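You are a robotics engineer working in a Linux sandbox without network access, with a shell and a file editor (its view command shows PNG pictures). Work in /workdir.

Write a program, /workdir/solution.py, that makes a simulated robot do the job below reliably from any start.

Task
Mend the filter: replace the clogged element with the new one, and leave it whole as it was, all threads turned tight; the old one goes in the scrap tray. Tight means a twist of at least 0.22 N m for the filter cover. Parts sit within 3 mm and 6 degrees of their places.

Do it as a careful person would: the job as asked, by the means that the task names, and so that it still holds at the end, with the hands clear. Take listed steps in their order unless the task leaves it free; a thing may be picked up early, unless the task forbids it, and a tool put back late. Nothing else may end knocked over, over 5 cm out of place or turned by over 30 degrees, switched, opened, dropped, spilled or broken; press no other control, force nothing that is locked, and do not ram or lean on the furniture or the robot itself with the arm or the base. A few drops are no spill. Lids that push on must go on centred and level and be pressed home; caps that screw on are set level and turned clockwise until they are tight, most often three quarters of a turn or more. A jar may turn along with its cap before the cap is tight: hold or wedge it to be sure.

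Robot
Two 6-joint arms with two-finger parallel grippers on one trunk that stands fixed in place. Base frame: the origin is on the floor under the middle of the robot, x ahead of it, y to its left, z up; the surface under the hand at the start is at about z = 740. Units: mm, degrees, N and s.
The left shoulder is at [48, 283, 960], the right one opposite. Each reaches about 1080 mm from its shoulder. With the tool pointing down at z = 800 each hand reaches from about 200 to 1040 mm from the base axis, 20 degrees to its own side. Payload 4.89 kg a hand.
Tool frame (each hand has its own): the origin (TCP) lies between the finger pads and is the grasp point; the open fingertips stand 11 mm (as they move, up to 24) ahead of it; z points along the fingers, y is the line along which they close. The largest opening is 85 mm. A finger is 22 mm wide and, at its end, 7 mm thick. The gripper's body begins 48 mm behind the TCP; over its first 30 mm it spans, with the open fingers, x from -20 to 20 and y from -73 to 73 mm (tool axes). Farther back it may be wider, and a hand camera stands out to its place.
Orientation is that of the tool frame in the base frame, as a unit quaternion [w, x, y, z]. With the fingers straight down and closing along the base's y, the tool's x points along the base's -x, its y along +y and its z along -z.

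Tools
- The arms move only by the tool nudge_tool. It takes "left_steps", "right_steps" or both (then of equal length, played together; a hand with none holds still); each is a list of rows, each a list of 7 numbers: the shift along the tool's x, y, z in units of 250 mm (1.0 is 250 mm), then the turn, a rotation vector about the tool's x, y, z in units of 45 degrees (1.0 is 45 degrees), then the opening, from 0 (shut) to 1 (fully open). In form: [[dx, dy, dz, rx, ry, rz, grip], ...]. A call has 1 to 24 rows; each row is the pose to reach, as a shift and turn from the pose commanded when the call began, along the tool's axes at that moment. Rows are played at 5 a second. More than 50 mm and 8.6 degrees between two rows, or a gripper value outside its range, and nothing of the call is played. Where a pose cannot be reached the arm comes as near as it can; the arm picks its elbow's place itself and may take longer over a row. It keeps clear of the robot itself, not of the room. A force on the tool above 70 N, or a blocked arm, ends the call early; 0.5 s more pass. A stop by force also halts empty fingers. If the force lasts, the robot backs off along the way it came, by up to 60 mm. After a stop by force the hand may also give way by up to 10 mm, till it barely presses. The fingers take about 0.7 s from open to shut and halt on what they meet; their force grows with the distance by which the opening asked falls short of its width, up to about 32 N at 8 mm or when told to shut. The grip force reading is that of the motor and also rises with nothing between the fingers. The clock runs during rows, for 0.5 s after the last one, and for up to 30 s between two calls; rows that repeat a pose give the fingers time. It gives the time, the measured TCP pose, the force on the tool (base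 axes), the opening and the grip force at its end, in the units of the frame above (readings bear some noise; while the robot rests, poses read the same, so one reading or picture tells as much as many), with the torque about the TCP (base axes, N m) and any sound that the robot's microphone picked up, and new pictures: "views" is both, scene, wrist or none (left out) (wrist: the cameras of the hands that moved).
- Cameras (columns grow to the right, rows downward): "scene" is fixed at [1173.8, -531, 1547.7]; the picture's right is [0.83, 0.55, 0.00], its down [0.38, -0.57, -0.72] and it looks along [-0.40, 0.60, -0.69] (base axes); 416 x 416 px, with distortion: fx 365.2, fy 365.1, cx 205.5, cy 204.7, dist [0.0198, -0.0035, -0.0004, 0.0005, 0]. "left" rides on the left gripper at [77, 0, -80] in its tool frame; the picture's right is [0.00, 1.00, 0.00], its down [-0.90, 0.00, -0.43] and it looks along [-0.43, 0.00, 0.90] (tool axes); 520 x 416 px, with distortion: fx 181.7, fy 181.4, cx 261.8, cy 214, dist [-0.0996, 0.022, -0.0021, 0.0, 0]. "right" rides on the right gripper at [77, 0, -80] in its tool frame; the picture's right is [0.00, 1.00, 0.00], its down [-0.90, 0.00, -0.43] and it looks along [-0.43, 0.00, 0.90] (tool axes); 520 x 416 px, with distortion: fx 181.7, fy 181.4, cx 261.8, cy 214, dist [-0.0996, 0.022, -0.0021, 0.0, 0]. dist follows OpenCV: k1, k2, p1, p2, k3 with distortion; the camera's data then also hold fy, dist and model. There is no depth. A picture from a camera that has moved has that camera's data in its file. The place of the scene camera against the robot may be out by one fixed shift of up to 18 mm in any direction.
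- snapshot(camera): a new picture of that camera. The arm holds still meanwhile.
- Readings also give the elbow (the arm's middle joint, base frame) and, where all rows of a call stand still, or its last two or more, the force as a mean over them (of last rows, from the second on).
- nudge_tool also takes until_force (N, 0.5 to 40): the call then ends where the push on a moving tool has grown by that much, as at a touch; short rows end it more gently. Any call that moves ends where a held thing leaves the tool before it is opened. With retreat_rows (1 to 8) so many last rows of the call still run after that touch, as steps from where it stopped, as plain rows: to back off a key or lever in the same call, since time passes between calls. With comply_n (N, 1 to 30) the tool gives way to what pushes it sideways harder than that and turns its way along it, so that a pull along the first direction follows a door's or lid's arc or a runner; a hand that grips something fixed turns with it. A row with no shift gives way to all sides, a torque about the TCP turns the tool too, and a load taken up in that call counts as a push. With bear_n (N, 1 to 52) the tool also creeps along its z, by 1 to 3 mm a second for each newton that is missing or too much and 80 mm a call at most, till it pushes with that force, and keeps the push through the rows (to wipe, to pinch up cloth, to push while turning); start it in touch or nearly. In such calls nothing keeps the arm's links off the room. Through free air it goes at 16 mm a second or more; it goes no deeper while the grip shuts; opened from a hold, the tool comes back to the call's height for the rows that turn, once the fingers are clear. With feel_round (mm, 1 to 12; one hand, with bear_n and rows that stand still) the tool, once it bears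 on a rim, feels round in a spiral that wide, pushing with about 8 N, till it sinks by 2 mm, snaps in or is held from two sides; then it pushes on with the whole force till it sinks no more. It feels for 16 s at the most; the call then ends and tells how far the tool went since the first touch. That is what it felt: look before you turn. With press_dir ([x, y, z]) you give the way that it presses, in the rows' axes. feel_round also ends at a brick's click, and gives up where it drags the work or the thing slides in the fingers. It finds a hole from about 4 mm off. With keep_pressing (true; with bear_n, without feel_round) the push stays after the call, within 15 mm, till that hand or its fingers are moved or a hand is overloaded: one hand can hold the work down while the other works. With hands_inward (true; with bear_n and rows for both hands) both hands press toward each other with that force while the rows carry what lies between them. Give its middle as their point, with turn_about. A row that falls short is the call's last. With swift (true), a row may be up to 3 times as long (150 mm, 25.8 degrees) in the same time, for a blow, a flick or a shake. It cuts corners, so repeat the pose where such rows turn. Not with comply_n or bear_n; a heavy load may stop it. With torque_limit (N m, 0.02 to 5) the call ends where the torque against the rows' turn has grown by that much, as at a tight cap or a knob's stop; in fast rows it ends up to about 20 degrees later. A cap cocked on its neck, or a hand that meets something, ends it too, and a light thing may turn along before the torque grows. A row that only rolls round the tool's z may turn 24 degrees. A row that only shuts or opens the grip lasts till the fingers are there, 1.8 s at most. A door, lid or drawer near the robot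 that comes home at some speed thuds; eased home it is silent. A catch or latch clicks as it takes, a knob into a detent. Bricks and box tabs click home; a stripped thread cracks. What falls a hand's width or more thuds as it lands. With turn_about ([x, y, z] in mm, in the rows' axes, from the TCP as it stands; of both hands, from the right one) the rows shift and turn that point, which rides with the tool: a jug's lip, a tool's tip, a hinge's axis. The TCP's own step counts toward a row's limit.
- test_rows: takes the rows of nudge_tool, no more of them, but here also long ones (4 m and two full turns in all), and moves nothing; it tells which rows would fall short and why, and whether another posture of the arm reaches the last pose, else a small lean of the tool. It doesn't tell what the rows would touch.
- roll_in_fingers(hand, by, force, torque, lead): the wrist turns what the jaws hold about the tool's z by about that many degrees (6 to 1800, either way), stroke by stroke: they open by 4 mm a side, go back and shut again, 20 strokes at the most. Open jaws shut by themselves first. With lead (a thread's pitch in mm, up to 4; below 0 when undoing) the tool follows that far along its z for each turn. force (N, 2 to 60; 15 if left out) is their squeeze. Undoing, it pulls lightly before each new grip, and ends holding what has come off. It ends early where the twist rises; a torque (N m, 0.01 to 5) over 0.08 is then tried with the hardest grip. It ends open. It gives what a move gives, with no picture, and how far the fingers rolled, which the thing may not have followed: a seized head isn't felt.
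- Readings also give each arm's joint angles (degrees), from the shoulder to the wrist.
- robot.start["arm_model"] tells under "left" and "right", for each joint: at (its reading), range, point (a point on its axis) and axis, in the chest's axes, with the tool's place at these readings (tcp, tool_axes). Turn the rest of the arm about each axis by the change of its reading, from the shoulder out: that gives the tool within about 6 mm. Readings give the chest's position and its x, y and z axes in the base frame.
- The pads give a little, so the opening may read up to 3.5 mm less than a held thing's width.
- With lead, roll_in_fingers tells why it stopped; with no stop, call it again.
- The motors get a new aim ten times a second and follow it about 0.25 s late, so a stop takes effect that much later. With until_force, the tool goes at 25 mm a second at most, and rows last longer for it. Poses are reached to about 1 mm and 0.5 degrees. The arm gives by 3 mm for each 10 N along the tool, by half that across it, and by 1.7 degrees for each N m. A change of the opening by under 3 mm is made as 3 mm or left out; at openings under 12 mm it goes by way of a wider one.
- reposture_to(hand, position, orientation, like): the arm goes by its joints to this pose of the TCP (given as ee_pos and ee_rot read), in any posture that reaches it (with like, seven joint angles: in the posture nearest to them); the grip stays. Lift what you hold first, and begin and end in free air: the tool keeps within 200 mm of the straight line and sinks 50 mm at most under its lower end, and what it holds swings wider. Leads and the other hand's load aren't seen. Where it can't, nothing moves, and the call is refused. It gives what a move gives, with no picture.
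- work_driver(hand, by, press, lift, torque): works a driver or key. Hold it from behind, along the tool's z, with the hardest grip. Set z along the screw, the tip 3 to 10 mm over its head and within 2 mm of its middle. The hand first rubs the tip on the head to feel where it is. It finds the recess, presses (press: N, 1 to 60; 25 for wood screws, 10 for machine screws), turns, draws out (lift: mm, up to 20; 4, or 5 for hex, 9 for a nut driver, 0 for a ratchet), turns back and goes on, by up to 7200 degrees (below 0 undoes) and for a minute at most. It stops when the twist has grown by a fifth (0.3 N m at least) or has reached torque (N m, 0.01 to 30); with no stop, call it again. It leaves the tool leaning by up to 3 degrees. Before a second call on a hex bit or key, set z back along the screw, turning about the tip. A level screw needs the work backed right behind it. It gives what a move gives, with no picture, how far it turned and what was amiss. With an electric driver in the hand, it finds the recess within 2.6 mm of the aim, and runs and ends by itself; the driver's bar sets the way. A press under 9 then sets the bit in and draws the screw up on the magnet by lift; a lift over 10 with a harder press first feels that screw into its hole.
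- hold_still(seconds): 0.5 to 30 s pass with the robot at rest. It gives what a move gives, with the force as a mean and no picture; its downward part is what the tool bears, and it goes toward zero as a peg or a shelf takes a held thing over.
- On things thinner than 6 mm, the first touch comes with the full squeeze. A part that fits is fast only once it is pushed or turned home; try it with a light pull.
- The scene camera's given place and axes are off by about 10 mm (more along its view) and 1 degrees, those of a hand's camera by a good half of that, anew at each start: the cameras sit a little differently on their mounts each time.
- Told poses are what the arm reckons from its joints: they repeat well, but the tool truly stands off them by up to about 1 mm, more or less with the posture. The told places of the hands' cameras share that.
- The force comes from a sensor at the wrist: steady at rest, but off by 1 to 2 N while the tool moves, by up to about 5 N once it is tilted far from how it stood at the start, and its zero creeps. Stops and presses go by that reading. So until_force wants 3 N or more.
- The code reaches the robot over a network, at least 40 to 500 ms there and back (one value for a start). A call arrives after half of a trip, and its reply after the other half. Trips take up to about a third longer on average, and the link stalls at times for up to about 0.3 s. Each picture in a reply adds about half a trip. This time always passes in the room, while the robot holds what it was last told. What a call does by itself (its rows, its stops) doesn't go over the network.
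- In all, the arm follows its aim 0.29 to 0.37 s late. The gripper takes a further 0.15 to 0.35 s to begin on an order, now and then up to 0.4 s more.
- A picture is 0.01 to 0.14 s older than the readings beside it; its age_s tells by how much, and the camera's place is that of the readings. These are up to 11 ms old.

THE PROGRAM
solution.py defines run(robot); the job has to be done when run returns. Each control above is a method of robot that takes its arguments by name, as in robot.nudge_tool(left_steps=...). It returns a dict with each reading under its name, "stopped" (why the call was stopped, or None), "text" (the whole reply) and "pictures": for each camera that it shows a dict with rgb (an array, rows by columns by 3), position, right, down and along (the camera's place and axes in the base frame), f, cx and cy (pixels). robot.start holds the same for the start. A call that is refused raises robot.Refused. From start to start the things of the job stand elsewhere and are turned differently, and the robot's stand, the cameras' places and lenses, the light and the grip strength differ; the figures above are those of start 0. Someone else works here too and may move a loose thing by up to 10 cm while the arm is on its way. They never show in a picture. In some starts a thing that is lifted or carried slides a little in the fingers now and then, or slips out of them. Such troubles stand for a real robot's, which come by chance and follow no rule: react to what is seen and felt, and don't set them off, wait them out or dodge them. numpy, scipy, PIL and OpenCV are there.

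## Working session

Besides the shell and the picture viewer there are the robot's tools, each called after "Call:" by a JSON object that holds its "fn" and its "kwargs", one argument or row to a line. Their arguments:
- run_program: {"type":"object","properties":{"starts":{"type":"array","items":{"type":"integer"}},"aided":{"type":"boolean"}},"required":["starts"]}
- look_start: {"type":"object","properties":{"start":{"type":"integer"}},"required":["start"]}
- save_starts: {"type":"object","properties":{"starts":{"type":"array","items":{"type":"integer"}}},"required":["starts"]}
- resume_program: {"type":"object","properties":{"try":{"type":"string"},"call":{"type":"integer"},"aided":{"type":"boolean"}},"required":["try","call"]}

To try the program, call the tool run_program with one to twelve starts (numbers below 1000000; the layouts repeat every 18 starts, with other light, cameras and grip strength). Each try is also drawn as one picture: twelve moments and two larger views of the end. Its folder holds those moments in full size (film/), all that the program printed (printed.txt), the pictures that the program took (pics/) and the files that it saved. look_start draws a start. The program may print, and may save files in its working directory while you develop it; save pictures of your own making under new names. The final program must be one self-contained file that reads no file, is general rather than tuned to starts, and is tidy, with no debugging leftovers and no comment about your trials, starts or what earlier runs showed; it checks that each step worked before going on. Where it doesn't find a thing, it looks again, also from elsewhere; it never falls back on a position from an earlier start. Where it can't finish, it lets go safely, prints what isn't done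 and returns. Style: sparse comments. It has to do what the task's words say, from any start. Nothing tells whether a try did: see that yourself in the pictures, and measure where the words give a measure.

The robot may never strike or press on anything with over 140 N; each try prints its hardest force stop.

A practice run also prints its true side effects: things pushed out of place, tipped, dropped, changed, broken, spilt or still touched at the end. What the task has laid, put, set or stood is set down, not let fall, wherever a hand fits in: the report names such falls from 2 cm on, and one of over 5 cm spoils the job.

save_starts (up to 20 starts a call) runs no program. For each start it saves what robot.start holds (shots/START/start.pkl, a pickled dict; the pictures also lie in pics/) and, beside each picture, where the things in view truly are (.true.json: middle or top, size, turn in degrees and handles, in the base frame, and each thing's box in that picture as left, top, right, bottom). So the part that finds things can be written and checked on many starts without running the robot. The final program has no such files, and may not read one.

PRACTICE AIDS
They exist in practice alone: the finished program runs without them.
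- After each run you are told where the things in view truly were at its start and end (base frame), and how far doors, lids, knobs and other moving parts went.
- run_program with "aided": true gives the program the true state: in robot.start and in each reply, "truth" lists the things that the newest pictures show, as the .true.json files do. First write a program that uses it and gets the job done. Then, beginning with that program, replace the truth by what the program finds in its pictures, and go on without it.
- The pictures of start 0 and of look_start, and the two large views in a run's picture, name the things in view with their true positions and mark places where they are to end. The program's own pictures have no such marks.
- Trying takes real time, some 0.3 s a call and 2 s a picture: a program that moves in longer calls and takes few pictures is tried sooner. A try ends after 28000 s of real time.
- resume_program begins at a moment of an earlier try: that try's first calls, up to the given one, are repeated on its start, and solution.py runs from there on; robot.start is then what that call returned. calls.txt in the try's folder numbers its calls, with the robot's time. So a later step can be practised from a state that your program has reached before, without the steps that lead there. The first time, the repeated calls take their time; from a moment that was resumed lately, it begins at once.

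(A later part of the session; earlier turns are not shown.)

```bash
cd /workdir/dev; cat t_far.py; cat ed.py; cat vis.py; cat trace.py; cat stress.py; cat which.py; cat after.sh
```

```text
from vis import *
import time
J,D=job_at('038_start111',-1); R=J.room
rng=np.random.default_rng(1)
class Done(Exception): pass
def take(name,move): raise Done()
J.take=take
for name in ('cover','new element'):
    out={}
    keep=R[name]
    for k in range(40):
        r=rng.uniform(920,1130); a=rng.uniform(-30,8); h=rng.uniform(0,360)
        c=at(J.hands[0].arm.base[:2]+r*direction(a)[:2],TABLE+PARTS[name].height(90))
        R[name]=Pose(c,direction(h)); 
        if R.gap(c[None],(name,))[0]<60: continue
        J.shifts[name]=0; res=[]
        def roll(n): res.append('stroke' if plan_stroke(R,n,J.hands) else 'none')
        J.roll_out=roll; t0=time.time()
        try: J.bring_near(name)
        except Done: res.append('move')
        out.setdefault(res[0],[]).append((int(r),int(abs(wrap(2*(h-a))/2)),round(time.time()-t0)))
    R[name]=keep
    for k,v in out.items(): print(name,k,len(v),sorted(v))
def sub(path, old, new):
    path='/workdir/dev/'+path
    s=open(path).read()
    assert s.count(old)==1, (path, s.count(old), old)
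    open(path,'w').write(s.replace(old,new,1))
def between(path, a, b, new):
    path='/workdir/dev/'+path
    s=open(path).read(); i=s.index(a); j=s.index(b,i) if b else len(s)
    open(path,'w').write(s[:i]+new+s[j:])
import sys; sys.path.insert(0,'/workdir/dev')
from logs import *
np.set_printoptions(precision=2, suppress=True, linewidth=170)
src=''.join(open(f'/workdir/dev/src/{f}.py').read() for f in '00_head 10_parts 20_arm 30_hand 40_plan 45_view 47_find 50_eyes 60_job'.split())
exec(compile(src,'src','exec'))
TR={'cover': 'filter cover', 'valve': 'bypass valve', 'spring': 'hold-down spring', 'old element': 'clogged element', 'new element': 'new element'}
RUNS=['012_start0','013_start1','016_start2','012_start3','013_start4','016_start5','013_start6','012_start7','016_start8','013_start9','013_start10','016_start11','013_start13','016_start14','013_start15','016_start16','013_start17']
def start_room(D):
    T={}
    for e in D['log'][:9][::-1]: T.update(e['truth'])
    T.update({t['name']:t for t in D['start']['truth']})
    r=Room(); r['filter']=Pose(at(T['filter cover']['centre'],TABLE),UP,90.)
    t=T['scrap tray']; r['tray']=Pose(at(t.get('centre',t.get('top')),TABLE),UP,t['yaw'])
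    t=T['leaflet']; r['leaflet']=Pose(at(np.array(t['centre'])-96.5*direction(t['yaw']+90.),TABLE),UP,t['yaw'])
    r['new element']=Pose(T['new element']['centre']); r['cover']=r.seat('cover',-THREAD)
    return r
def view_of(e,mounts):
    c=e['cam']
    if c=='scene': return View(e['pic'],mounts[c],mounts['top'])
    R=Rotation.from_quat(np.roll(e['reply'][c+'_ee_rot'],-1)).as_matrix()
    tool=Pose(e['reply'][c+'_ee_pos']); tool.frame=R
    return View(e['pic'],mounts[c],mounts['top'],tool,e['reply'][c+'_width'])
def new_mounts(): return dict({c:np.zeros(6) for c in('left','right','scene')},top=Top())
def room_of(e):
    R=Room()
    for n,(c,f,y) in e['room'].items(): R[n]=Pose(c,UP,y); R[n].frame=f
    return R
def replay(D,upto):
    """top and mounts as they were at log entry upto"""
    m=new_mounts()
    for c in('left','right'): m['top'].see(View(D['start']['pictures'][c],m[c],m['top']))
    for e in D['log'][:upto+1]: m[e['cam']][:]=e['mount']; m['top'].see(view_of(e,m))
    return m
def crop(v,centre,size,poses=(),px=240):
    u=v.pixels(np.array(centre,float)); k=size*v.focal[0]/np.linalg.norm(centre-v.eye); sc=px/2/k
    im=cv2.warpAffine(v.picture['rgb'],np.array([[1/sc,0,u[0]-k],[0,1/sc,u[1]-k]]),(px,px),flags=cv2.INTER_CUBIC|cv2.WARP_INVERSE_MAP)
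    for n,p in poses:
        for so in THINGS[n].sharp:
            for q in (v.pixels(p.world(so.edges(p.local(v.eye))[0]))-u+k)*sc:
                if np.abs(q).max()<1e4: cv2.circle(im,(int(q[0]),int(q[1])),0,(255,0,255) if so.look in('hole','brass') else (0,255,0),-1)
    return im
class FakeRobot:
    def __init__(s,start): s.start=start
def job_at(run,i):
    D=load(run); i%=len(D['log']); m=replay(D,i); e=D['log'][i]
    J=Job(FakeRobot(D['start'])); J.reply=e['reply']; J.room=room_of(e); J.top=m['top']
    J.main=min(J.hands,key=lambda h:np.linalg.norm((h.arm.base-J.room['filter'].centre)[:2]))
    return J,D


import pickle, time, traceback
np.set_printoptions(precision=1, suppress=True, linewidth=200)
TRUE = {'cover': 'filter cover', 'valve': 'bypass valve', 'spring': 'hold-down spring', 'old element': 'clogged element', 'new element': 'new element', 'tray': 'scrap tray'}
QUIET = ('grip_cover', 'turn_cover', 'sink', 'confirm', 'note_grip', 'check_grip')
LOG, LINES, TRUTH, STACKED = [], [], {}, []
def say(*a): LINES.append('%5.0f ' % JOB.reply['t'] + '  ' * len(STACKED) + ' '.join(map(str, a)))
def show(p): return 'None' if p is None else f'{p.centre} t{p.tilt:.0f}' + (f' h{heading(p.axis):.0f}' if 1 < p.tilt < 179 else '')
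def off(n, p=None):
    p = p or JOB.room.get(n); t = TRUTH.get(TRUE.get(n))
    if p is None or t is None or 'centre' not in t: return f'{n}: {show(p)}' + (f' true {t.get("centre")} t{t.get("tilt")}' if t else '')
    return f'{n}: {show(p)} off {p.centre - t["centre"]} true t{t["tilt"]}'
def traced(cls, name, after=None):
    f = getattr(cls, name)
    def g(self, *a, **k):
        label = name + ' ' + ' '.join(str(x) for x in a if isinstance(x, (str, Exception)) or isinstance(x, list) and x and isinstance(x[0], str))
        for x in a:
            if isinstance(x, Move): label += f' {x.hand.side} pick {x.pick} place {x.place} tilt {x.goals.tilt} cost {x.cost:.0f}'
        if not (after and name in QUIET): say(label)
        STACKED.append(label.strip())
        try:
            r = f(self, *a, **k)
            if after: say((label + ': ') * (name in QUIET) + after(self, r, *a))
            return r
        except Exception as e:
            if not getattr(e, 'said', 0): say('!!', type(e).__name__, e, self.active.pose if hasattr(self, 'active') else ''); e.said = 1
            raise
        finally: STACKED.pop()
    setattr(cls, name, g)
def grip_line(s, r, hand, *a):
    n, p = hand.load[0]; t = TRUTH.get(TRUE[n])
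    return f'held {p.centre} pitch {np.degrees(np.arctan2(p.axis[0], -p.axis[2])):.1f} w {hand.width}' + (f' true {hand.tool.local(np.array(t["centre"]))} t{t["tilt"]}' if t else '')
for n in ('unscrew', 'bring_near', 'scrap', 'install', 'take', 'insert', 'screw_on', 'recover', 'put_aside', 'let_go', 'search', 'set_down', 'roll_out'): traced(Job, n)
traced(Job, 'examine', lambda s, r, n: off(n) + (' | ' + off('spring') if n == 'valve' else ''))
traced(Job, 'confirm', lambda s, r, v, n, *a: off(n) + ' q %.2f %.2f' % (evidence(v, s.room, n, s.room[n]) if n in s.room else (0, 0)) + (' rider %.2f' % evidence(v, s.room, 'spring', s.room['spring'])[0] if s.room.riders(n) else ''))
traced(Job, 'calibrate', lambda s, r, h: f'{h.side} mount {h.mount} yaw {s.room["filter"].yaw:.1f} ' + off('cover') + f' leaflet {s.room["leaflet"].centre} {s.room["leaflet"].yaw:.0f}')
traced(Job, 'survey', lambda s, r: f'leaflet {s.room["leaflet"].centre} {s.room["leaflet"].yaw:.0f} true ' + (str(np.array(TRUTH['leaflet']['centre']) - 96.5 * direction(TRUTH['leaflet']['yaw'] + 90.)) + str(TRUTH['leaflet']['yaw']) if 'leaflet' in TRUTH else '') + ' ' + off('tray'))
traced(Job, 'grip_cover', lambda s, r, *a: f'w {s.main.width} force {s.main.read("mean force") - r[0]} at {s.main.pose}'); traced(Job, 'turn_cover', lambda s, r, *a: f'{r[0]:.0f} {r[1]} f {s.main.read("wrist_force")} T {s.main.read("ft_torque")[2]:.2f}'); traced(Job, 'check'); traced(Job, 'note_grip', grip_line); traced(Job, 'check_grip', grip_line)
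traced(Job, 'pull_tight', lambda s, r, rest: f'{r} twist {s.main.read("ft_torque")[2] - rest[1][2]:.2f}')
traced(Hand, 'sink', lambda s, r, d: f'{r} at {s.pose} f {s.read("mean force")}')
_spot = spot
def spot(view, room, name):
    p = _spot(view, room, name); say('spot', off(name, p) if p else name + ' none', '%.2f %.2f' % evidence([view], room, name, p) if p else ''); return p
def look(self, hand):
    hand.feel()
    r = self.robot.snapshot(camera=hand.side)
    T = {t['name']: t for t in r.get('truth', [])}; TRUTH.update(T)
    LOG.append(dict(tag='/'.join(s.split(' pick')[0] for s in STACKED), cam=hand.side, pic=r['pictures'][hand.side], truth=T, mount=hand.mount.copy(), t=self.reply['t'],
                    reply={k: v for k, v in self.reply.items() if k not in ('pictures', 'truth', 'text')},
                    room={n: (p.centre, p.frame, p.yaw) for n, p in self.room.items()}, load=[(n, p.centre, p.axis) for n, p in hand.load]))
    say('look #%d' % (len(LOG) - 1), hand.side, hand.pose)
    view = View(r['pictures'][hand.side], hand.mount, self.top, hand.tool, hand.width)
    self.top.see(view)
    return view
Job.look = look
_init = Job.__init__
def init(self, robot):
    global JOB
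    JOB = self; _init(self, robot)
Job.__init__ = init
_mend = Job.mend
def mend(self):
    try: _mend(self)
    except (Failed, Bumped): raise
    except Exception: LINES.append(traceback.format_exc()); print(LINES[-1][-400:]); raise
Job.mend = mend
_run = run
def run(robot):
    t0 = time.process_time()
    try: _run(robot)
    except Exception: LINES.append(traceback.format_exc()); print(LINES[-1][-300:])
    finally:
        open('trace.txt', 'w').write('\n'.join(LINES) + '\n')
        pickle.dump(dict(start=dict(robot.start), log=LOG), open('log.pkl', 'wb'))
        print('pics', len(LOG), 'cpu %.0f' % (time.process_time() - t0), [l.split('!!')[1][:60] for l in LINES if '!!' in l][:8])


DROPS = {}
_play = Hand.play
def play(self, rows, **options):
    if self.load and self.opening == 0 and self.load[0][0] in DROPS:
        name = self.load[0][0]
        rows = np.array(rows, float)
        moved = np.linalg.norm(np.diff(np.vstack([np.zeros(3), rows[:, :3]]), axis=0), axis=1).cumsum()
        if moved[-1] >= DROPS[name] and options.get('until_force', 10) == 10 and moved[-1] > 8:
            k = int(np.searchsorted(moved, DROPS.pop(name)))
            rows = np.vstack([rows, [rows[-1]] * 4])[:min(k + 4, 24)]
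            steps = [[float(v) for v in (*row[:3] / 250, *row[3:] / 45, 0 if i < k - 1 else min(1, (PARTS[name].width + 14) / 85))] for i, row in enumerate(rows)]
            self.job.reply = self.job.robot.nudge_tool(**{self.side + '_steps': steps})
            self.job.reply = self.job.robot.nudge_tool(**{self.side + '_steps': [[0.0] * 7] * 3})
            say('FORCED DROP', name, self.pose)
            raise Dropped()
        DROPS[name] -= moved[-1]
    return _play(self, rows, **options)
Hand.play = play
_run2 = run
def run(robot):
    rng = np.random.default_rng(int(abs(robot.start['pictures']['left']['f']) * 1e4) + int(abs(robot.start['left_ee_pos'][0]) * 10))
    DROPS.clear()
    for name in WHICH(rng):
        DROPS[name] = rng.uniform(15, {'cover': 750, 'valve': 600, 'spring': 200, 'new element': 260}.get(name, 400))
    print(DROPS)
    _run2(robot)
WHICH = lambda rng: ['valve', 'spring']
#!/bin/bash
# lines of a trace from the first trouble on, up to the cover's install
f=/workdir/runs/$1/trace.txt
awk '/!!/{on=1} on{print} /screw_on/{if(on) exit}' $f | grep -v 'look #\|grip_cover\|turn_cover\|set_down\|  insert \|sink : True\|confirm tray\|confirm old' | cut -c1-150 | head -${2:-60}
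```

```bash
cd /workdir/dev; cat src/45_view.py src/47_find.py
```

```text
# ---------------------------------------------------------------- pictures

# How each material looks beside the table's wood: redness, blueness and log brightness, then their spreads.
LOOKS = {
    'wood': ((0.02, -0.02, -0.2), (0.05, 0.07, 0.5)),
    'red': ((1.1, 0.07, -0.4), (0.3, 0.1, 0.45)),
    'blue': ((-0.36, 1.0, -0.1), (0.1, 0.25, 0.5)),
    'brass': ((0.1, -0.25, -0.2), (0.2, 0.2, 0.5)),
    'steel': ((-0.14, 0.29, 0.15), (0.08, 0.08, 0.45)),
    'metal': ((-0.18, 0.26, -0.15), (0.08, 0.11, 0.35)),
    'black': ((-0.12, 0.27, -0.65), (0.08, 0.1, 0.45)),
    'flank': ((0.02, 0.09, -1.3), (0.07, 0.08, 0.35)),
    'paper': ((0.03, -0.47, -0.65), (0.1, 0.14, 0.5)),
    'sludge': ((0.04, 0.02, -1.5), (0.1, 0.13, 0.5)),
    'hole': ((0.0, -0.05, -1.8), (0.15, 0.3, 0.55)),
    'wire': ((-0.12, 0.24, -0.25), (0.07, 0.1, 0.55)),
    'print': ((-0.14, 0.27, 0.65), (0.06, 0.06, 0.3)),
    'any': ((0.0, 0.1, -0.3), (0.4, 0.4, 1.0)),
}
LOOK = {name: index for index, name in enumerate(LOOKS)}


def gripper_shape(width):
    tip, half = tip_reach(width), width / 2
    solids = [block((-38, 38), (-42, 42), (-150, -57), 'any')]
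    for side in (1, -1):
        for profile, thick in (([(half - 0.5, tip - 42), (half + 15, tip - 42), (half + 9, tip + 1.5), (half - 0.5, tip + 1.5)], 12.5),
                               ([(5, -75), (76, -75), (76, -55), (half + 26, tip - 34), (half - 3, tip - 34)], 20)):
            solids.append(Prism((np.array(profile) * [side, 1])[::side], -thick, thick, 'any'))
    return Thing(solids)


def contours(mask, breadth):
    broad = cv2.morphologyEx(mask, cv2.MORPH_OPEN, np.ones((breadth, breadth)))
    return cv2.findContours(broad, cv2.RETR_EXTERNAL, cv2.CHAIN_APPROX_SIMPLE)[0]


class Top:
    """The table's top as a grid of 10 mm cells: where wood was seen, and how far in from its rim each cell is."""

    def __init__(self):
        self.cells = np.stack(np.meshgrid(np.arange(100.0, 1500, 10), np.arange(-1000.0, 1000, 10), TABLE, indexing='ij'), -1)[:, :, 0]
        self.wood = np.zeros(self.cells.shape[:2], np.uint8)
        self.inward = np.full(self.wood.shape, 1e3)

    def see(self, view):
        pixels, steep = view.pixels(self.cells), unit(view.eye - self.cells)[..., 2] > 0.4
        wood = view.inside(pixels) & steep & (sample(view.wood.astype(np.float32), pixels) > 0.5)
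        self.wood |= cv2.medianBlur(wood.astype(np.uint8), 3)
        pieces = contours(cv2.drawContours(np.zeros_like(self.wood), contours(self.wood, 5), -1, 1, cv2.FILLED), 19)
        pieces = [piece for piece in pieces if cv2.contourArea(piece) > 0.25 * max(map(cv2.contourArea, pieces))]
        if pieces:
            hull = cv2.fillConvexPoly(np.zeros_like(self.wood), cv2.convexHull(np.vstack(pieces)), 1)
            self.inward = 10 * cv2.distanceTransform(hull, cv2.DIST_L2, 3)

    def cell(self, points):
        index = np.clip(np.round((points[..., :2] - self.cells[0, 0, :2]) / 10), 0, np.array(self.wood.shape) - 1).astype(int)
        return index[..., 0], index[..., 1]

    def holds(self, points, margin=0.0):
        return self.inward[self.cell(points)] > margin

    def bare(self, points):
        return (cv2.blur(self.wood.astype(np.float32), (7, 7))[self.cell(points)] > 0.85) & self.holds(points, 120)


class View:
    """A picture with its camera. The mount is the camera's shift and turn from where it is told to be."""

    def __init__(self, picture, mount, top, tool=None, width=85.0):
        self.picture, self.mount, self.top, self.tool, self.gripper = picture, mount, top, tool, gripper_shape(width)
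        self.told = np.column_stack([picture[key] for key in ('right', 'down', 'along')])
        self.focal, self.middle = np.array([picture['f'], picture.get('fy', picture['f'])]), np.array([picture['cx'], picture['cy']])
        self.dist = np.array(picture.get('dist', np.zeros(5)), float)
        rgb = np.asarray(picture['rgb'], np.float32)
        self.shape = np.array(rgb.shape[1::-1])
        self.beside_wood = rgb / self.wood_colour(rgb)
        soft = cv2.GaussianBlur(self.beside_wood, (0, 0), 0.9)
        level = soft.mean(2) + 0.06
        tints = (soft[..., ::2] - soft[..., 1:2]) / level[..., None]
        self.wood = (np.abs(tints).max(2) < 0.11) & (level > 0.42)
        wood = self.wood.astype(np.float32)
        light = (cv2.GaussianBlur(level * wood, (0, 0), 22) + 0.05) / (cv2.GaussianBlur(wood, (0, 0), 22) + 0.05)
        self.tones = np.dstack([tints, np.log(level / light)])

    def wood_colour(self, rgb):
        """The commonest of the browner colours where the view meets the middle of the table."""
        pixels = pixel_grid(self, (0, 0), self.shape * [1, 0.65], 3).reshape(-1, 2)
        rays = self.rays(pixels)
        places = self.eye + rays * (TABLE - self.eye[2]) / np.minimum(rays[:, 2:], -1e-3)
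        middle = (np.abs(places[:, :2] - [780, 0]) < [350, 480]).all(1)
        colours = cv2.blur(rgb, (3, 3))[pixels[:, 1], pixels[:, 0]][middle | (middle.sum() < 1500)] + 1
        colours = colours[(colours[:, 0] < 2 * colours[:, 1]) & (colours[:, 1] > 0.5 * np.median(colours[:, 1]))]
        blue = colours[:, 2] / colours[:, 1]
        colours = colours[np.abs(blue - np.percentile(blue, 20)) < 0.06]
        return (np.median(colours / colours[:, 1:2], 0) * np.median(colours[:, 1])).astype(np.float32)

    @property
    def eye(self):
        return self.picture['position'] + self.told @ self.mount[:3]

    @property
    def axes(self):
        return self.told @ cv2.Rodrigues(np.radians(self.mount[3:]))[0]

    def pixels(self, points):
        seen = (points - self.eye) @ self.axes
        flat = np.clip(seen[..., :2] / np.maximum(seen[..., 2:], 1e-3), -3, 3)
        k1, k2, p1, p2, k3 = self.dist
        r2 = (flat * flat).sum(-1, keepdims=True)
        bent = flat * (1 + r2 * (k1 + r2 * (k2 + r2 * k3)) + 2 * (flat @ [p2, p1])[..., None]) + r2 * [p2, p1]
        return bent * self.focal + self.middle

    def rays(self, pixels):
        lens = np.array([[self.focal[0], 0, self.middle[0]], [0, self.focal[1], self.middle[1]], [0, 0, 1]])
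        flat = cv2.undistortPointsIter(np.reshape(pixels, (-1, 1, 2)).astype(float), lens, self.dist, None, None, (1, 20, 0))[:, 0]
        return unit(np.column_stack([flat, np.ones(len(flat))]) @ self.axes.T)

    def inside(self, pixels, margin=0):
        return ((pixels >= margin) & (pixels <= self.shape - 1 - margin)).all(-1)

    def behind(self, room, rays):
        """Depth and look of what the rays meet among the table, the known things and the gripper."""
        depth = (TABLE - self.eye[2]) / np.minimum(rays[:, 2], -1e-3)
        look = np.where(self.top.holds(self.eye + rays * depth[:, None], 55), LOOK['wood'], LOOK['any'])
        shapes = [(THINGS[name], pose) for name, pose in room.items()] + [(self.gripper, self.tool)] * (self.tool is not None)
        for thing, pose in shapes:
            close = np.flatnonzero(np.linalg.norm(np.cross(rays, pose.centre - self.eye), axis=1) < thing.size)
            if len(close):
                near, its = thing.cast(pose.local(self.eye), rays[close] @ pose.frame)
                first = near < depth[close]
                depth[close[first]], look[close[first]] = near[first], its[first]
        return depth, look

    def gains(self, pixels, known):
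        """For each pixel and look, from -1 to 1: how much better that look explains it than the known one."""
        means, spreads = np.array(list(LOOKS.values())).transpose(1, 0, 2)
        tones = self.tones[pixels[:, 1], pixels[:, 0], None]
        fits = np.maximum(-0.5 * (((tones - means) / spreads) ** 2).sum(2) - np.log(spreads).sum(1), -1.0)
        # The cover's flanks are like its top where the light falls on them.
        fits[:, LOOK['flank']] = np.maximum(fits[:, LOOK['flank']], fits[:, LOOK['black']])
        # Nothing counts in favour off the table, nor in front of the leaflet with its pictures of the parts.
        gains = np.where(known[:, None] >= LOOK['print'], np.minimum(fits - fits.max(1, keepdims=True) + 2, 0),
                         fits - fits[np.arange(len(known)), known, None])
        # Bare steel may mirror anything, so little counts against it, and nothing in front of the tray.
        worst = np.where(np.arange(len(LOOKS)) == LOOK['steel'], -0.3 * (known[:, None] != LOOK['metal']), -1.0)
        return np.clip(gains / 3, worst, 1) * (np.arange(len(LOOKS)) != LOOK['any'])


def pixel_grid(view, low, high, step):
    low, high = np.maximum(low, 0), np.minimum(high, view.shape - 1)
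    return np.stack(np.meshgrid(*(np.arange(a, b, step) for a, b in zip(low, high))), -1).round().astype(int)


def sample(image, pixels):
    grid = np.asarray(pixels, np.float32)
    return cv2.remap(image, grid[..., 0], grid[..., 1], cv2.INTER_LINEAR, borderMode=cv2.BORDER_REPLICATE)


def outline(view, room, name, reach):
    """Seen points of a thing's outline in its own frame, their normals in the picture, and where along these an edge lies."""
    pose = room[name]
    points, runs = (np.vstack(both) for both in zip(*(solid.edges(pose.local(view.eye)) for solid in THINGS[name].sharp)))
    world = pose.world(points)
    pixels = view.pixels(world)
    normals = unit((view.pixels(pose.world(points + 0.1 * runs)) - pixels)[:, ::-1] * [1, -1])
    distance = np.linalg.norm(world - view.eye, axis=1)
    seen = view.inside(pixels, reach + 2) & (view.behind(room, unit(world - view.eye))[0] > distance - 0.3)
    if seen.sum() < 6:
        return np.zeros((0, 3)), np.zeros((0, 2)), np.zeros(0)
    points, pixels, normals, distance = points[seen], pixels[seen], normals[seen], distance[seen]
    # An edge is of use where the model has different looks on its two sides, and the fingers are on neither.
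    (near_a, look_a), (near_b, look_b) = (view.behind(room, view.rays(pixels + side * normals)) for side in (-0.15, 0.15))
    useful = (look_a != look_b) & (look_a != LOOK['any']) & (look_b != LOOK['any'])
    steps = np.arange(-reach - 1, reach + 1.1, 0.25)
    lines = pixels[:, None] + steps[:, None] * normals[:, None]
    soft = cv2.GaussianBlur(view.beside_wood, (0, 0), 0.6)
    colours = np.mean([sample(soft, lines + side * normals[:, None, ::-1] * [1, -1]) for side in (-1, 0, 1)], 0)
    change = colours[:, 4:] - colours[:, :-4]
    change = np.linalg.norm(change - 0.7 * change.mean(2, keepdims=True), axis=2)
    steps = steps[2:-2]
    peaks = (change[:, 1:-1] >= change[:, :-2]) & (change[:, 1:-1] > change[:, 2:])
    best = 1 + np.argmax(peaks * change[:, 1:-1] * np.exp(-0.5 * (steps[1:-1] / (0.7 * reach)) ** 2), 1)
    a, b, c = (change[np.arange(len(best)), best + k] for k in (-1, 0, 1))
    found = steps[best] + 0.25 * np.clip(0.5 * (a - c) / np.minimum(a - 2 * b + c, -1e-9), -1, 1)
    useful &= (b >= a) & (b >= c) & (b > 0.025)
    return points[useful], normals[useful], ((pixels * normals).sum(1) + found)[useful]


def fit_edges(views, room, names, apply, spreads, reaches=(5, 3, 2, 1.5)):
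    """Find the values with which apply lays the things' outlines on the edges in the views. Gives them and the edges' misses."""
    values, spreads = np.zeros(len(spreads)), np.array(spreads, float)
    for reach in reaches:
        apply(values)
        found = [(view, name, *outline(view, room, name, reach)) for view in views for name in names]

        def misses(trial):
            apply(trial)
            return np.concatenate([(view.pixels(room[name].world(points)) * normals).sum(1) - edge
                                   for view, name, points, normals, edge in found])

        for _ in range(4):
            now = misses(values)
            slopes = np.column_stack([(misses(values + 1e-2 * step) - now) / 1e-2 for step in np.eye(len(values))])
            weighted = slopes.T / (1 + (now / (0.25 * reach)) ** 2)
            values = values - np.linalg.solve(weighted @ slopes + np.diag(4 / spreads ** 2), weighted @ now + 4 * values / spreads ** 2)
    return values, misses(values)


# ---------------------------------------------------------------- finding things

MARKS = {'filter': ['red'], 'tray': ['metal'], 'cover': ['flank'], 'valve': ['blue'], 'spring': ['wire'],
         'old element': ['sludge', 'steel'], 'new element': ['paper', 'steel']}


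class Patch:
    """The pixels round a place in one view, to try poses of a thing on."""

    def __init__(self, view, room, centre, radius, count=900):
        ring = view.pixels(centre + radius * np.vstack([np.eye(3), -np.eye(3), direction(np.arange(45, 360, 90))]))
        low, high = np.maximum(ring.min(0), 0), np.minimum(ring.max(0), view.shape)
        step = max(1.0, np.sqrt(np.prod(np.maximum(high - low, 1)) / count))
        pixels = pixel_grid(view, low, high, step).reshape(-1, 2)
        self.eye, self.rays = view.eye, view.rays(pixels) if len(pixels) else np.zeros((0, 3))
        self.depth, self.known = view.behind(room, self.rays)
        self.gains = view.gains(pixels, self.known)
        self.area = (step * np.linalg.norm(centre - view.eye) / view.focal[0]) ** 2 * (self.rays @ view.axes[:, 2]) ** 3

    def score(self, thing, poses):
        """For each pose: the area that speaks for it less the area that speaks against it, and the area that can tell."""
        depth, look = thing.cast(poses.local(self.eye)[:, None], self.rays @ poses.frame)
        shown = (depth < self.depth + 0.5) * self.area
        telling = (self.known < LOOK['print']) & (look != self.known)
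        return np.array([(self.gains[np.arange(len(self.rays)), look] * shown).sum(1), (shown * telling).sum(1)])


def evidence(views, room, name, pose):
    """How well the views bear out a pose, from -1 to 1, and how much of the thing each of them shows."""
    thing = THINGS[name]
    one = Pose(pose.centre[None], pose.axis[None], pose.yaw[None])
    score, area = sum(Patch(view, room.without(name), pose.centre, 1.1 * thing.size).score(thing, one)[:, 0] for view in views)
    return score / max(area, 1.0), area / len(views) / np.prod(np.sort(thing.high - thing.low)[1:])


def borne_out(views, room, name, pose):
    quality, shown = evidence(views, room, name, pose)
    return quality > 0.22 and shown > 0.06


def marked(gains, name):
    return np.maximum(gains[:, [LOOK[look] for look in MARKS[name]]].max(1), 0)


def hints(view, room, name, count=3):
    """Places where the view has a spot of the thing's colour that nothing known accounts for."""
    grid = pixel_grid(view, (0, 0), view.shape, 2)
    pixels = grid.reshape(-1, 2)
    rays = view.rays(pixels)
    depth, known = view.behind(room, rays)
    places = view.eye + rays * depth[:, None]
    gains = marked(view.gains(pixels, known), name).reshape(grid.shape[:2]).astype(np.float32)
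    size = 0.22 * THINGS[name].size * view.focal[0] / (view.eye[2] - TABLE)
    spots = cv2.GaussianBlur(gains, (0, 0), size) - 0.8 * cv2.GaussianBlur(gains, (0, 0), 3 * size)
    peaks = (spots == cv2.dilate(spots, np.ones((2 * int(2 * size) + 1,) * 2))) & (spots > 0.08)
    best = np.argsort(-(spots * peaks).ravel())[:min(count, peaks.sum())]
    lift = 0.0 if name == 'filter' else 0.45 * (THINGS[name].high - THINGS[name].low)[2]
    return [places[i] + rays[i] * lift / rays[i, 2] for i in best]


def descend(views, room, name, rows, reach, scale, rounds):
    """Improve rows of (x, y, z, tilt, heading) by trial. With no scale for z they rest on what lies under them."""
    thing, rng = THINGS[name], np.random.default_rng(0)
    patches = [Patch(view, room, np.median(rows[:, :3], 0), thing.size + reach) for view in views]
    for _ in range(rounds):
        if not scale[2]:
            rows[:, 2] = room.ground(rows) + thing.height(rows[:, 3]) if name in PARTS else TABLE
        scores = sum(patch.score(thing, pose_of(rows))[0] for patch in patches)
        top, scale = rows[np.argsort(-scores)[:8]], 0.62 * np.array(scale)
        rows = np.vstack([top, top[rng.integers(0, 8, 70)] + rng.normal(size=(70, 5)) * scale])
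    return scores.max(), rows


def pose_of(rows):
    return Pose(rows[..., :3], direction(rows[..., 4], rows[..., 3]), rows[..., 4])


def rest_near(views, room, name, near, spread):
    """For each way to rest, the pose near a place that the views bear out best: (score, pose), best first."""
    rng, room, found = np.random.default_rng(0), room.without(name), []
    for tilt in PARTS[name].rests if name in PARTS else (0,):
        count = 300 if tilt % 180 or name not in PARTS else 100
        headings = rng.uniform(30, 150, count) if name == 'leaflet' else rng.uniform(0, 360, count)
        rows = np.column_stack([near + rng.normal(size=(count, 3)) * spread, np.full(count, tilt), headings])
        rows = descend(views, room, name, rows, 1.5 * spread, [0.6 * spread, 0.6 * spread, 0, 0, 25], 3)[1]
        rows[8:24] = np.tile(rows[:8], (2, 1)) + np.outer(np.repeat([180 * (name != 'leaflet'), 0], 8), [0, 0, 0, 0, 1])
        score, rows = descend(views, room, name, rows, 0.4 * spread, [0.2 * spread, 0.2 * spread, 0, 0, 12], 4)
        found.append((score, pose_of(rows[0])))
    return sorted(found, key=lambda item: -item[0])


def haunts(room, name):
    """Poses that a part can fall into other than on open ground."""
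    if name == 'spring':
        return [riding(room['valve'])] if 'valve' in room else []
    return [room.seat(name, over) for over in (0, *PARTS[name].catches)] if name in PARTS else []


def spot(view, room, name):
    """About where a thing is that may be anywhere in the view, or None."""
    found = [rest_near([view], room, name, near, 6 + 0.3 * THINGS[name].size)[0] for near in hints(view, room, name)]
    for _, pose in sorted(found, key=lambda item: -item[0]):
        quality, shown = evidence([view], room, name, pose)
        if quality > 0.33 and shown > (0.25 if name in PARTS else 0.12) and stands_out(view, room, name, pose):
            return pose
    return next((pose for pose in haunts(room, name) if borne_out([view], room, name, pose)), None)


def merit(views, room, name, pose):
    quality, shown = evidence(views, room, name, pose)
    return quality + 4 * min(shown, 0.15)


def locate(views, room, name, near):
    """The likeliest pose of a part by several views from afar. A single view can mistake how far off it is."""
    places = [near] + [pose.centre for pose in (spot(view, room, name) for view in views) if pose is not None]
    poses = [rest_near(views, room, name, place, 6 + 0.3 * PARTS[name].size)[0][1] for place in places]
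    return max(poses + haunts(room, name), key=lambda pose: merit(views, room, name, pose))


def track(views, room, name, rise=0.0):
    """A thing's pose close to where it was last, resting as it did, give or take a rise."""
    pose, riders, rng = room[name], room.riders(name), np.random.default_rng(0)
    tilted = name in PARTS and 1 < pose.tilt < 179
    turn, spread = 8.0 * (tilted or name not in PARTS), 4 + THINGS[name].size / 30
    scale = np.array([spread, spread, rise + 1e-6, 0, turn])
    for _ in range(3):
        rows = np.tile([*pose.centre, pose.tilt, heading(pose.axis) if tilted else pose.yaw], (90, 1))
        rows[1:] += rng.normal(size=(89, 5)) * scale
        rows = descend(views, room.without(name, *riders), 'laden' if riders else name, rows, 12, 0.6 * scale, 5)[1]
        before, pose = pose, pose_of(rows[0])
        if np.linalg.norm(pose.centre - before.centre) < spread:
            break
    if name == 'spring':
        return pose
    starts = [(pose, (4, 2.5, 1.5)), (pose, (7, 4, 2.5, 1.5))]
    starts += [(room[name], (4, 2.5, 1.5))] * bool(np.linalg.norm(pose.centre - room[name].centre) < 6)
    fits = [sharpen(views, room.having(name, start), name, [4, 4, rise, 0, 0, turn], reaches) for start, reaches in starts]
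    return min(fits, key=lambda fit: fit[1])[0]


def coil_axis(views, centre):
    """The spring's axis: it runs across the lines of its coils in every view."""
    planes = np.zeros((3, 3))
    for view in views:
        middle = view.pixels(centre)
        radius = 9 * view.focal[0] / np.linalg.norm(centre - view.eye)
        pixels = pixel_grid(view, middle - radius, middle + radius, 1).reshape(-1, 2)
        pixels = pixels[np.linalg.norm(pixels - middle, axis=1) < radius]
        if len(pixels) > 20:
            grey = np.log(cv2.GaussianBlur(view.beside_wood.mean(2), (0, 0), 0.6) + 0.1)
            slopes = np.column_stack([cv2.Scharr(grey, -1, *order)[pixels[:, 1], pixels[:, 0]] for order in ((1, 0), (0, 1))])
            (weak, strong), ways = np.linalg.eigh(slopes.T @ slopes)
            normal = unit(np.cross(*view.rays(middle + np.outer([-1, 1], ways[:, 1]))))
            planes += (strong - weak) / (strong + weak + 1e-9) * np.outer(normal, normal)
    choices = np.vstack([direction(np.arange(0.0, 180.0, 2.0)), UP])
    return choices[np.argmin(((choices @ planes) * choices).sum(1))]


def study(views, room, name, near):
    """The pose of a part from several close views, however it lies."""
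    part, room, found = PARTS[name], room.without(name), []
    starts = [pose for _, pose in rest_near(views, room, name, near, 4 + 0.15 * part.size)[:3]]
    for start in starts + [pose for pose in haunts(room, name) if np.linalg.norm((pose.centre - near)[:2]) < 40]:
        rows = np.tile([*start.centre, start.tilt, start.yaw], (60, 1))
        rows[1:] += np.random.default_rng(0).normal(size=(59, 5)) * [2, 2, 3, 6, 6]
        pose = pose_of(descend(views, room, name, rows, 10, [2, 2, 2, 5, 5], 6)[1][0])
        if name == 'spring':
            pose, miss = Pose(pose.centre, coil_axis(views, pose.centre)), 0.0
        else:
            pose, miss = sharpen(views, Room(room, **{name: pose}), name, [3, 3, 3, 12, 12, 12], (5, 4, 3, 2))
        found.append((merit(views, room, name, pose) - miss, pose))
    pose = max(found, key=lambda item: item[0])[1]
    ends = [pose, Pose(pose.centre, -pose.axis)]
    pose = max(ends, key=lambda end: evidence(views, room, name, end)[0] if 180 in part.rests else -end.tilt)
    tilt = min(part.rests, key=lambda rest: abs(rest - pose.tilt))
    height = room.ground(pose.centre[None])[0] + part.height(tilt)
    if abs(tilt - pose.tilt) < 60 / part.size ** 0.6:
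        if abs(height - pose.centre[2]) < 3.5:
            return Pose(at(pose.centre, height), direction(heading(pose.axis), tilt))
        if tilt == 0:
            return Pose(pose.centre)
    return pose


def stands_out(view, room, name, pose):
    """Whether the thing's colour ends at its outline, as that of the floor or a cabinet would not."""
    around = Patch(view, Room(room, **{name: pose}), pose.centre, 1.8 * THINGS[name].size + 10)
    return (marked(around.gains, name) > 0.5).mean() < 0.15


def sharpen(views, room, name, spreads, reaches=(4, 2.5, 1.5), frame=np.eye(3)):
    """Fit a thing's outline, shifting and turning it on the frame's axes by about the spreads. Gives its pose and the mean miss."""
    trial = Room(room)

    def apply(values):
        trial.update(room.having(name, room[name].moved(frame @ values[:3], frame @ values[3:])))

    misses = fit_edges(views, trial, [name], apply, np.maximum(spreads, 1e-3), reaches)[1]
    return trial[name], np.append(np.minimum(np.abs(misses), 1), [1] * 3).mean()


def find_leaflet(views):
    """The pose of the leaflet, wherever it stands on the table, or None. One view may show just a corner of it."""
    top = views[0].top
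    places = top.cells[::6, ::6][top.inward[::6, ::6] > 0]
    rows = np.array([(*place, 0, yaw) for place in places for yaw in range(30, 151, 20)])
    scores = sum(Patch(view, Room(), places.mean(0), 900.0, 500).score(THINGS['leaflet'], pose_of(rows))[0] for view in views)
    fits = [rest_near(views, Room(), 'leaflet', row[:3], 40.0)[0][1] for row in rows[np.argsort(-scores)[:3]]]
    pose = max(fits, key=lambda fit: np.prod(evidence(views, Room(), 'leaflet', fit)))
    quality, shown = evidence(views, Room(), 'leaflet', pose)
    return pose if quality > 0.5 and shown > 0.25 else None


def find_carton(views):
    """The pose of the carton of wipes, by the strip of tape along its lid, or None."""
    top, found = views[0].top, [(0.55, None)]
    by_table = cv2.dilate(top.inward, np.ones((31, 31))) > 0
    offsets = top.cells[:21, :21] - top.cells[10, 10]
    for view in views:
        pixels = view.pixels(top.cells + 110 * UP)
        tape, card = (np.float32((np.abs(sample(view.tones, pixels) - tone) < [0.08, 0.11, 0.5]).all(-1) & view.inside(pixels))
                      for tone in ((0.06, -0.18, 0.0), (-0.08, 0.13, 0.1)))
        for yaw in np.arange(0.0, 180.0, 4.0):
            along, across = (np.abs(offsets @ direction(yaw + turn)) for turn in (0, 90))
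            strip, flanks = (along < 80) & (across < 23), (along < 80) & (np.abs(across - 42) < 15)
            scores = cv2.filter2D(tape, -1, strip / strip.sum()) * cv2.filter2D(card, -1, flanks / flanks.sum()) * by_table
            found.append((scores.max(), Pose(top.cells.reshape(-1, 3)[scores.argmax()], UP, yaw)))
    return max(found, key=lambda item: item[0])[1]


def align(views, room, mount):
    """Fit the mount of one camera and the pose of the closed filter to views from all sides. Tells whether they all agree."""
    mount[:] = 0
    apparent = [rest_near([view], room.without('cover'), 'filter', room['filter'].centre, 14.0)[0][1] for view in views]
    rows, sides = [np.eye(5)[2:] * 0.3], [np.zeros(3)]
    for view, pose in zip(views, apparent):
        ray = pose.centre - view.eye
        rows.append(np.hstack([np.eye(2), np.outer(ray[:2] / ray[2], view.told[2]) - view.told[:2]]))
        sides.append(pose.centre[:2])
    first = np.linalg.lstsq(np.vstack(rows), np.concatenate(sides), rcond=None)[0]
    yaw = np.degrees(np.angle(sum(np.exp(2j * np.radians(pose.yaw)) for pose in apparent))) / 2

    def apply(values):
        room['filter'] = Pose(at(first[:2] + values[:2], TABLE), UP, yaw + values[2])
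        room['cover'] = room.seat('cover', -THREAD)
        mount[:] = values[3:] + [*first[2:], 0, 0, 0]

    misses = fit_edges(views, room, ['filter', 'cover'], apply, [10, 10, 5, 8, 8, 12, 0.7, 0.7, 0.7], (8, 6, 4, 2.5, 1.5))[1]
    room['filter'] = max((room['filter'].moved(0, turn * UP) for turn in (0, 180)), key=lambda pose: evidence(views, room, 'filter', pose)[0])
    agreed = np.sum(np.abs(misses) < 0.6) / max(len(misses), 100)
    return len(views) > 2 and agreed > 0.65 and min(evidence([view], room, 'filter', room['filter'])[0] for view in views) > 0.7
```

```bash
cd /workdir/dev; cat src/50_eyes.py; cat /tmp/bash_jobs.1000/f8bb373e79d6/stdout
```

```text
# ---------------------------------------------------------------- looking round

HIGH = 1110.0    # the hands keep this high until they know what stands on the table


class Eyes:
    """The two hands, and what their cameras tell of the room."""

    def __init__(self, robot):
        self.robot, self.reply = robot, robot.start
        self.room, self.top = Room(), Top()
        self.hands = [Hand(self, side) for side in SIDES]
        self.main = self.active = self.hands[0]
        self.first_views = []
        self.unsure = set()    # parts seen from afar only

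    def other(self, hand):
        return self.hands[1 - self.hands.index(hand)]

    def use(self, hand):
        idle = self.other(hand)
        if np.abs(idle.pose - idle.home).max() > 20:
            idle.go(idle.home)
        self.active = hand
        return hand

    def look(self, hand):
        hand.feel()
        view = View(self.robot.snapshot(camera=hand.side)['pictures'][hand.side], hand.mount, self.top, hand.tool, hand.width)
        self.top.see(view)
        return view

    def circle(self, point, distance, count, hands=None, **limits):
        """Yield views of a point from so many sides."""
        plans = [(*vantages(hand, self.room, point, distance, count, **limits), hand) for hand in hands or self.hands]
        _, poses, hand = min(plans, key=lambda plan: plan[0] + 40 * count * (plan[2] is not self.active))
        poses.sort(key=lambda pose: pose[3], reverse=bool(hand.pose[3] > hand.facing(point)))
        for pose in poses:
            try:
                self.use(hand).go(pose)
            except NoWay:
                continue
            yield self.look(hand)

    def close_views(self, name, count, hands=None):
        pose, riders = self.room[name], self.room.riders(name)
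        top = pose.centre + (PARTS[name].height(180 - pose.tilt) + 14 * len(riders)) * UP
        return list(self.circle(top, 30.0, count, hands, skip=(name, *riders)))

    def scan(self, near, distance, **limits):
        """Yield views of the whole table, from one place outward."""
        points = np.array([at(near[:2] + offset, TABLE) for offset in itertools.product(np.arange(-720, 721, 240), repeat=2)])
        points = points[self.top.holds(points, 30)]
        for point in points[np.argsort(np.linalg.norm(points - near, axis=1))]:
            yield from self.circle(point, distance, 2, **limits)

    def search(self, names, views):
        for view in views:
            for name in names:
                pose = None if name in self.room else spot(view, self.room, name)
                if pose is not None:
                    self.room[name] = pose
                    self.unsure |= {name} & set(PARTS)
            for name in names:
                if name in self.unsure and name in self.room:
                    self.examine(name)
            if all(name in self.room for name in names):
                return
        raise Astray([name for name in names if name not in self.room], 'cannot find')

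    def examine(self, name):
        """Find out how a part lies, or that it is not there: first from a safe height, then from close by."""
        near = self.room[name].centre
        views = list(self.circle(near, 130.0, 2, skip=(name, *self.room.riders(name)), lowest=LOW + 30))
        self.room.forget(name)
        self.unsure &= set(self.room)
        if views:
            self.room[name] = locate(views, self.room.without(*self.unsure), name, near)
            self.unsure.add(name)
            views, near = self.close_views(name, 3), self.room[name].centre
            self.unsure.discard(name)
        if not views:
            return self.room.forget(name)
        pose = self.room[name] = study(views, self.room.without(*self.unsure), name, near)
        spring = None if 'spring' in self.unsure else self.room.get('spring')
        if name == 'valve' and (spring is None or np.linalg.norm(spring.centre - pose.centre) < 30):
            trial = Room(self.room, valve=Pose(pose.centre), spring=riding(Pose(pose.centre)))
            trial.put(name, track(views, trial, name, 2.0))
            if min(evidence(views, trial, each, trial[each])[0] for each in ('valve', 'spring')) > 0.33:
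                self.room.update(trial)
                self.unsure.discard('spring')
        if not borne_out(views, self.room, name, self.room[name]):
            self.room.forget(name)

    def confirm(self, views, name, rise=0.0):
        """Follow a thing and what rides on it in the views, and forget what they do not bear out."""
        if name in self.room:
            self.room.put(name, track(views, self.room, name, rise))
            for each in (name, *self.room.riders(name)):
                if each in self.room and not borne_out(views, self.room, each, self.room[each]):
                    self.room.forget(each)
        return name in self.room

    def review(self, view, names):
        """Note the things that have plainly gone elsewhere. Tells whether there are any."""
        moved = False
        for name in names:
            quality, shown = evidence([view], self.room, name, self.room[name])
            if shown > 0.3 and quality < 0.05:
                pose = spot(view, self.room.without(name, *self.room.riders(name)), name)
                if pose is not None and np.linalg.norm(pose.centre - self.room[name].centre) > 12:
                    self.room.put(name, pose)
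                    self.unsure |= {name} & set(PARTS)
                    moved = True
        return moved

    def inspect(self, hand, name):
        """Look at a part from where the hand is, and at all else that shows."""
        view, known = self.look(hand), len(self.room)
        self.confirm([view], name)
        others = [n for n in ('tray', *PARTS) if n in self.room and n not in (name, 'spring') and not self.room.on_filter(n)]
        if self.review(view, others) or len(self.room) < known:
            raise Changed()
        return self.room[name]

    def calibrate(self, hand):
        """Find how a hand's camera sits, and just where the filter stands."""
        self.room['cover'] = self.room.seat('cover', -THREAD)
        for sides in (3, 4, 5):
            views = list(self.circle(self.room['filter'].centre + 150 * UP, 170.0, 1, [hand])) + self.close_views('cover', sides, [hand])
            if align(views, self.room, hand.mount):
                return views
        raise Failed('cannot make out the filter')

    def overview(self):
        return self.scan(self.top.cells[self.top.inward > 0].mean(0), HIGH - TABLE, lowest=HIGH - 1)

    def get_ready(self):
        """Find the tall things that the arms have to keep clear of."""
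        views, pictures = self.first_views, self.robot.start['pictures']
        views += [View(pictures[hand.side], hand.mount, self.top, hand.tool, hand.width) for hand in self.hands]
        for hand, view in zip(self.hands, views):
            self.top.see(view)
            hand.follow([np.array([*hand.pose[:2], HIGH, 0, 0])])
        if find_carton(views) is None:
            for hand in self.hands:
                hand.follow([hand.home])
                views.append(self.look(hand))
        for further in itertools.chain([[]], ([view] for view in self.overview())):
            views += further
            found = {'leaflet': find_leaflet(views), 'carton': find_carton(views)}
            self.room.update({name: pose for name, pose in found.items() if pose is not None})
            if 'leaflet' in self.room:
                return
        raise Astray(['leaflet'], 'cannot find')

    def survey(self):
        self.search(['filter'], self.overview())
        self.main = min(self.hands, key=lambda hand: np.linalg.norm((hand.arm.base - self.room['filter'].centre)[:2]))
        views = self.calibrate(self.other(self.main)) + self.calibrate(self.main)
        self.room['leaflet'] = rest_near(self.first_views + views, self.room, 'leaflet', self.room['leaflet'].centre, 20.0)[0][1]
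        for name in ('tray', 'new element'):
            self.search([name], itertools.chain(views[::-1], self.scan(self.room['filter'].centre, 250.0)))
        self.room.update({name: self.room.seat(name) for name in ('old element', 'valve', 'spring')})

    def note_grip(self, hand, name, pose, riders):
        """The jaws have centred a part that stood at this pose: see where their middle truly is."""
        flat, pose = np.array([1.0, 0.0, 1.0]), hand.in_hand(pose)
        hand.hold(name, Pose(pose.centre * flat, pose.axis * flat), riders)
        if name != 'spring':
            room = Room(self.room, **{each: hand.in_room(held) for each, held in hand.load})
            seen = sharpen([self.look(hand)], room, name, [1.2, 1.5, 5, 0, 4, 0], frame=hand.axes)[0]
            hand.middles.append(np.clip(hand.in_hand(seen).centre[1], -1.5, 1.5))
        hand.hold(name, hand.load[0][1].moved([0, np.median(hand.middles or 0), 0]), riders)

    def check_grip(self, hand):
        """Look whether the held part has moved in the fingers. A short, straight slide is allowed for."""
        (name, held), riders = hand.load[0], [rider for rider, _ in hand.load[1:]]
        slides, swings = np.array(list(itertools.product(np.r_[0.0:6.0, 6:37:2], (0, 5, -5, 10, -10, 16, -16, 24, -24)))).T
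        turns = Rotation.from_rotvec(np.outer(swings, [0, 1, 0]), degrees=True)
        centres, axes = turns.apply(held.centre) - np.outer(slides, hand.axes[2]), turns.apply(held.axis)
        view, thing = self.look(hand), THINGS['laden' if riders else name]
        patch = Patch(view, self.room, hand.tool.world(centres.mean(0)), thing.size + 25, 12000)
        scores, areas = patch.score(thing, Pose(hand.tool.world(centres), axes @ hand.axes.T))
        best, slight = np.argmax(scores), np.argmax(np.where((swings == 0) & (slides <= 6), scores, -np.inf))
        if scores[best] - scores[0] > 0.15 * areas[0] and (slides[best] > 6 or abs(swings[best]) > 5):
            hand.hold(name, Pose(centres[best], axes[best]), riders)
            raise Bumped(f'the {name} has slid in the fingers')
        if slides[slight] > 2:
            hand.hold(name, Pose(centres[slight], axes[slight]), riders)
cover stroke 8 [(951, 64, 16), (965, 64, 13), (971, 76, 7), (989, 70, 7), (991, 80, 7), (1027, 45, 7), (1066, 19, 11), (1094, 35, 7)]
cover none 17 [(1008, 11, 13), (1026, 78, 7), (1044, 37, 10), (1065, 14, 11), (1071, 80, 7), (1072, 19, 9), (1083, 23, 7), (1085, 48, 7), (1093, 32, 7), (1093, 54, 7), (1100, 13, 7), (1102, 62, 8), (1107, 46, 7), (1119, 9, 7), (1121, 17, 7), (1122, 17, 7), (1129, 66, 8)]
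cover move 7 [(925, 15, 0), (925, 24, 3), (928, 4, 0), (933, 47, 3), (942, 37, 0), (978, 4, 2), (1028, 70, 0)]
new element none 16 [(996, 10, 15), (1001, 37, 18), (1013, 7, 10), (1026, 73, 8), (1043, 79, 7), (1047, 46, 8), (1070, 67, 8), (1077, 88, 9), (1096, 6, 9), (1097, 2, 7), (1097, 70, 9), (1100, 38, 9), (1120, 61, 8), (1122, 58, 8), (1124, 74, 8), (1129, 34, 9)]
new element stroke 9 [(959, 81, 10), (962, 85, 9), (980, 89, 9), (985, 45, 15), (996, 34, 17), (1022, 69, 183), (1023, 84, 9), (1039, 6, 14), (1110, 41, 8)]
new element move 2 [(935, 7, 0), (984, 6, 4)]
```

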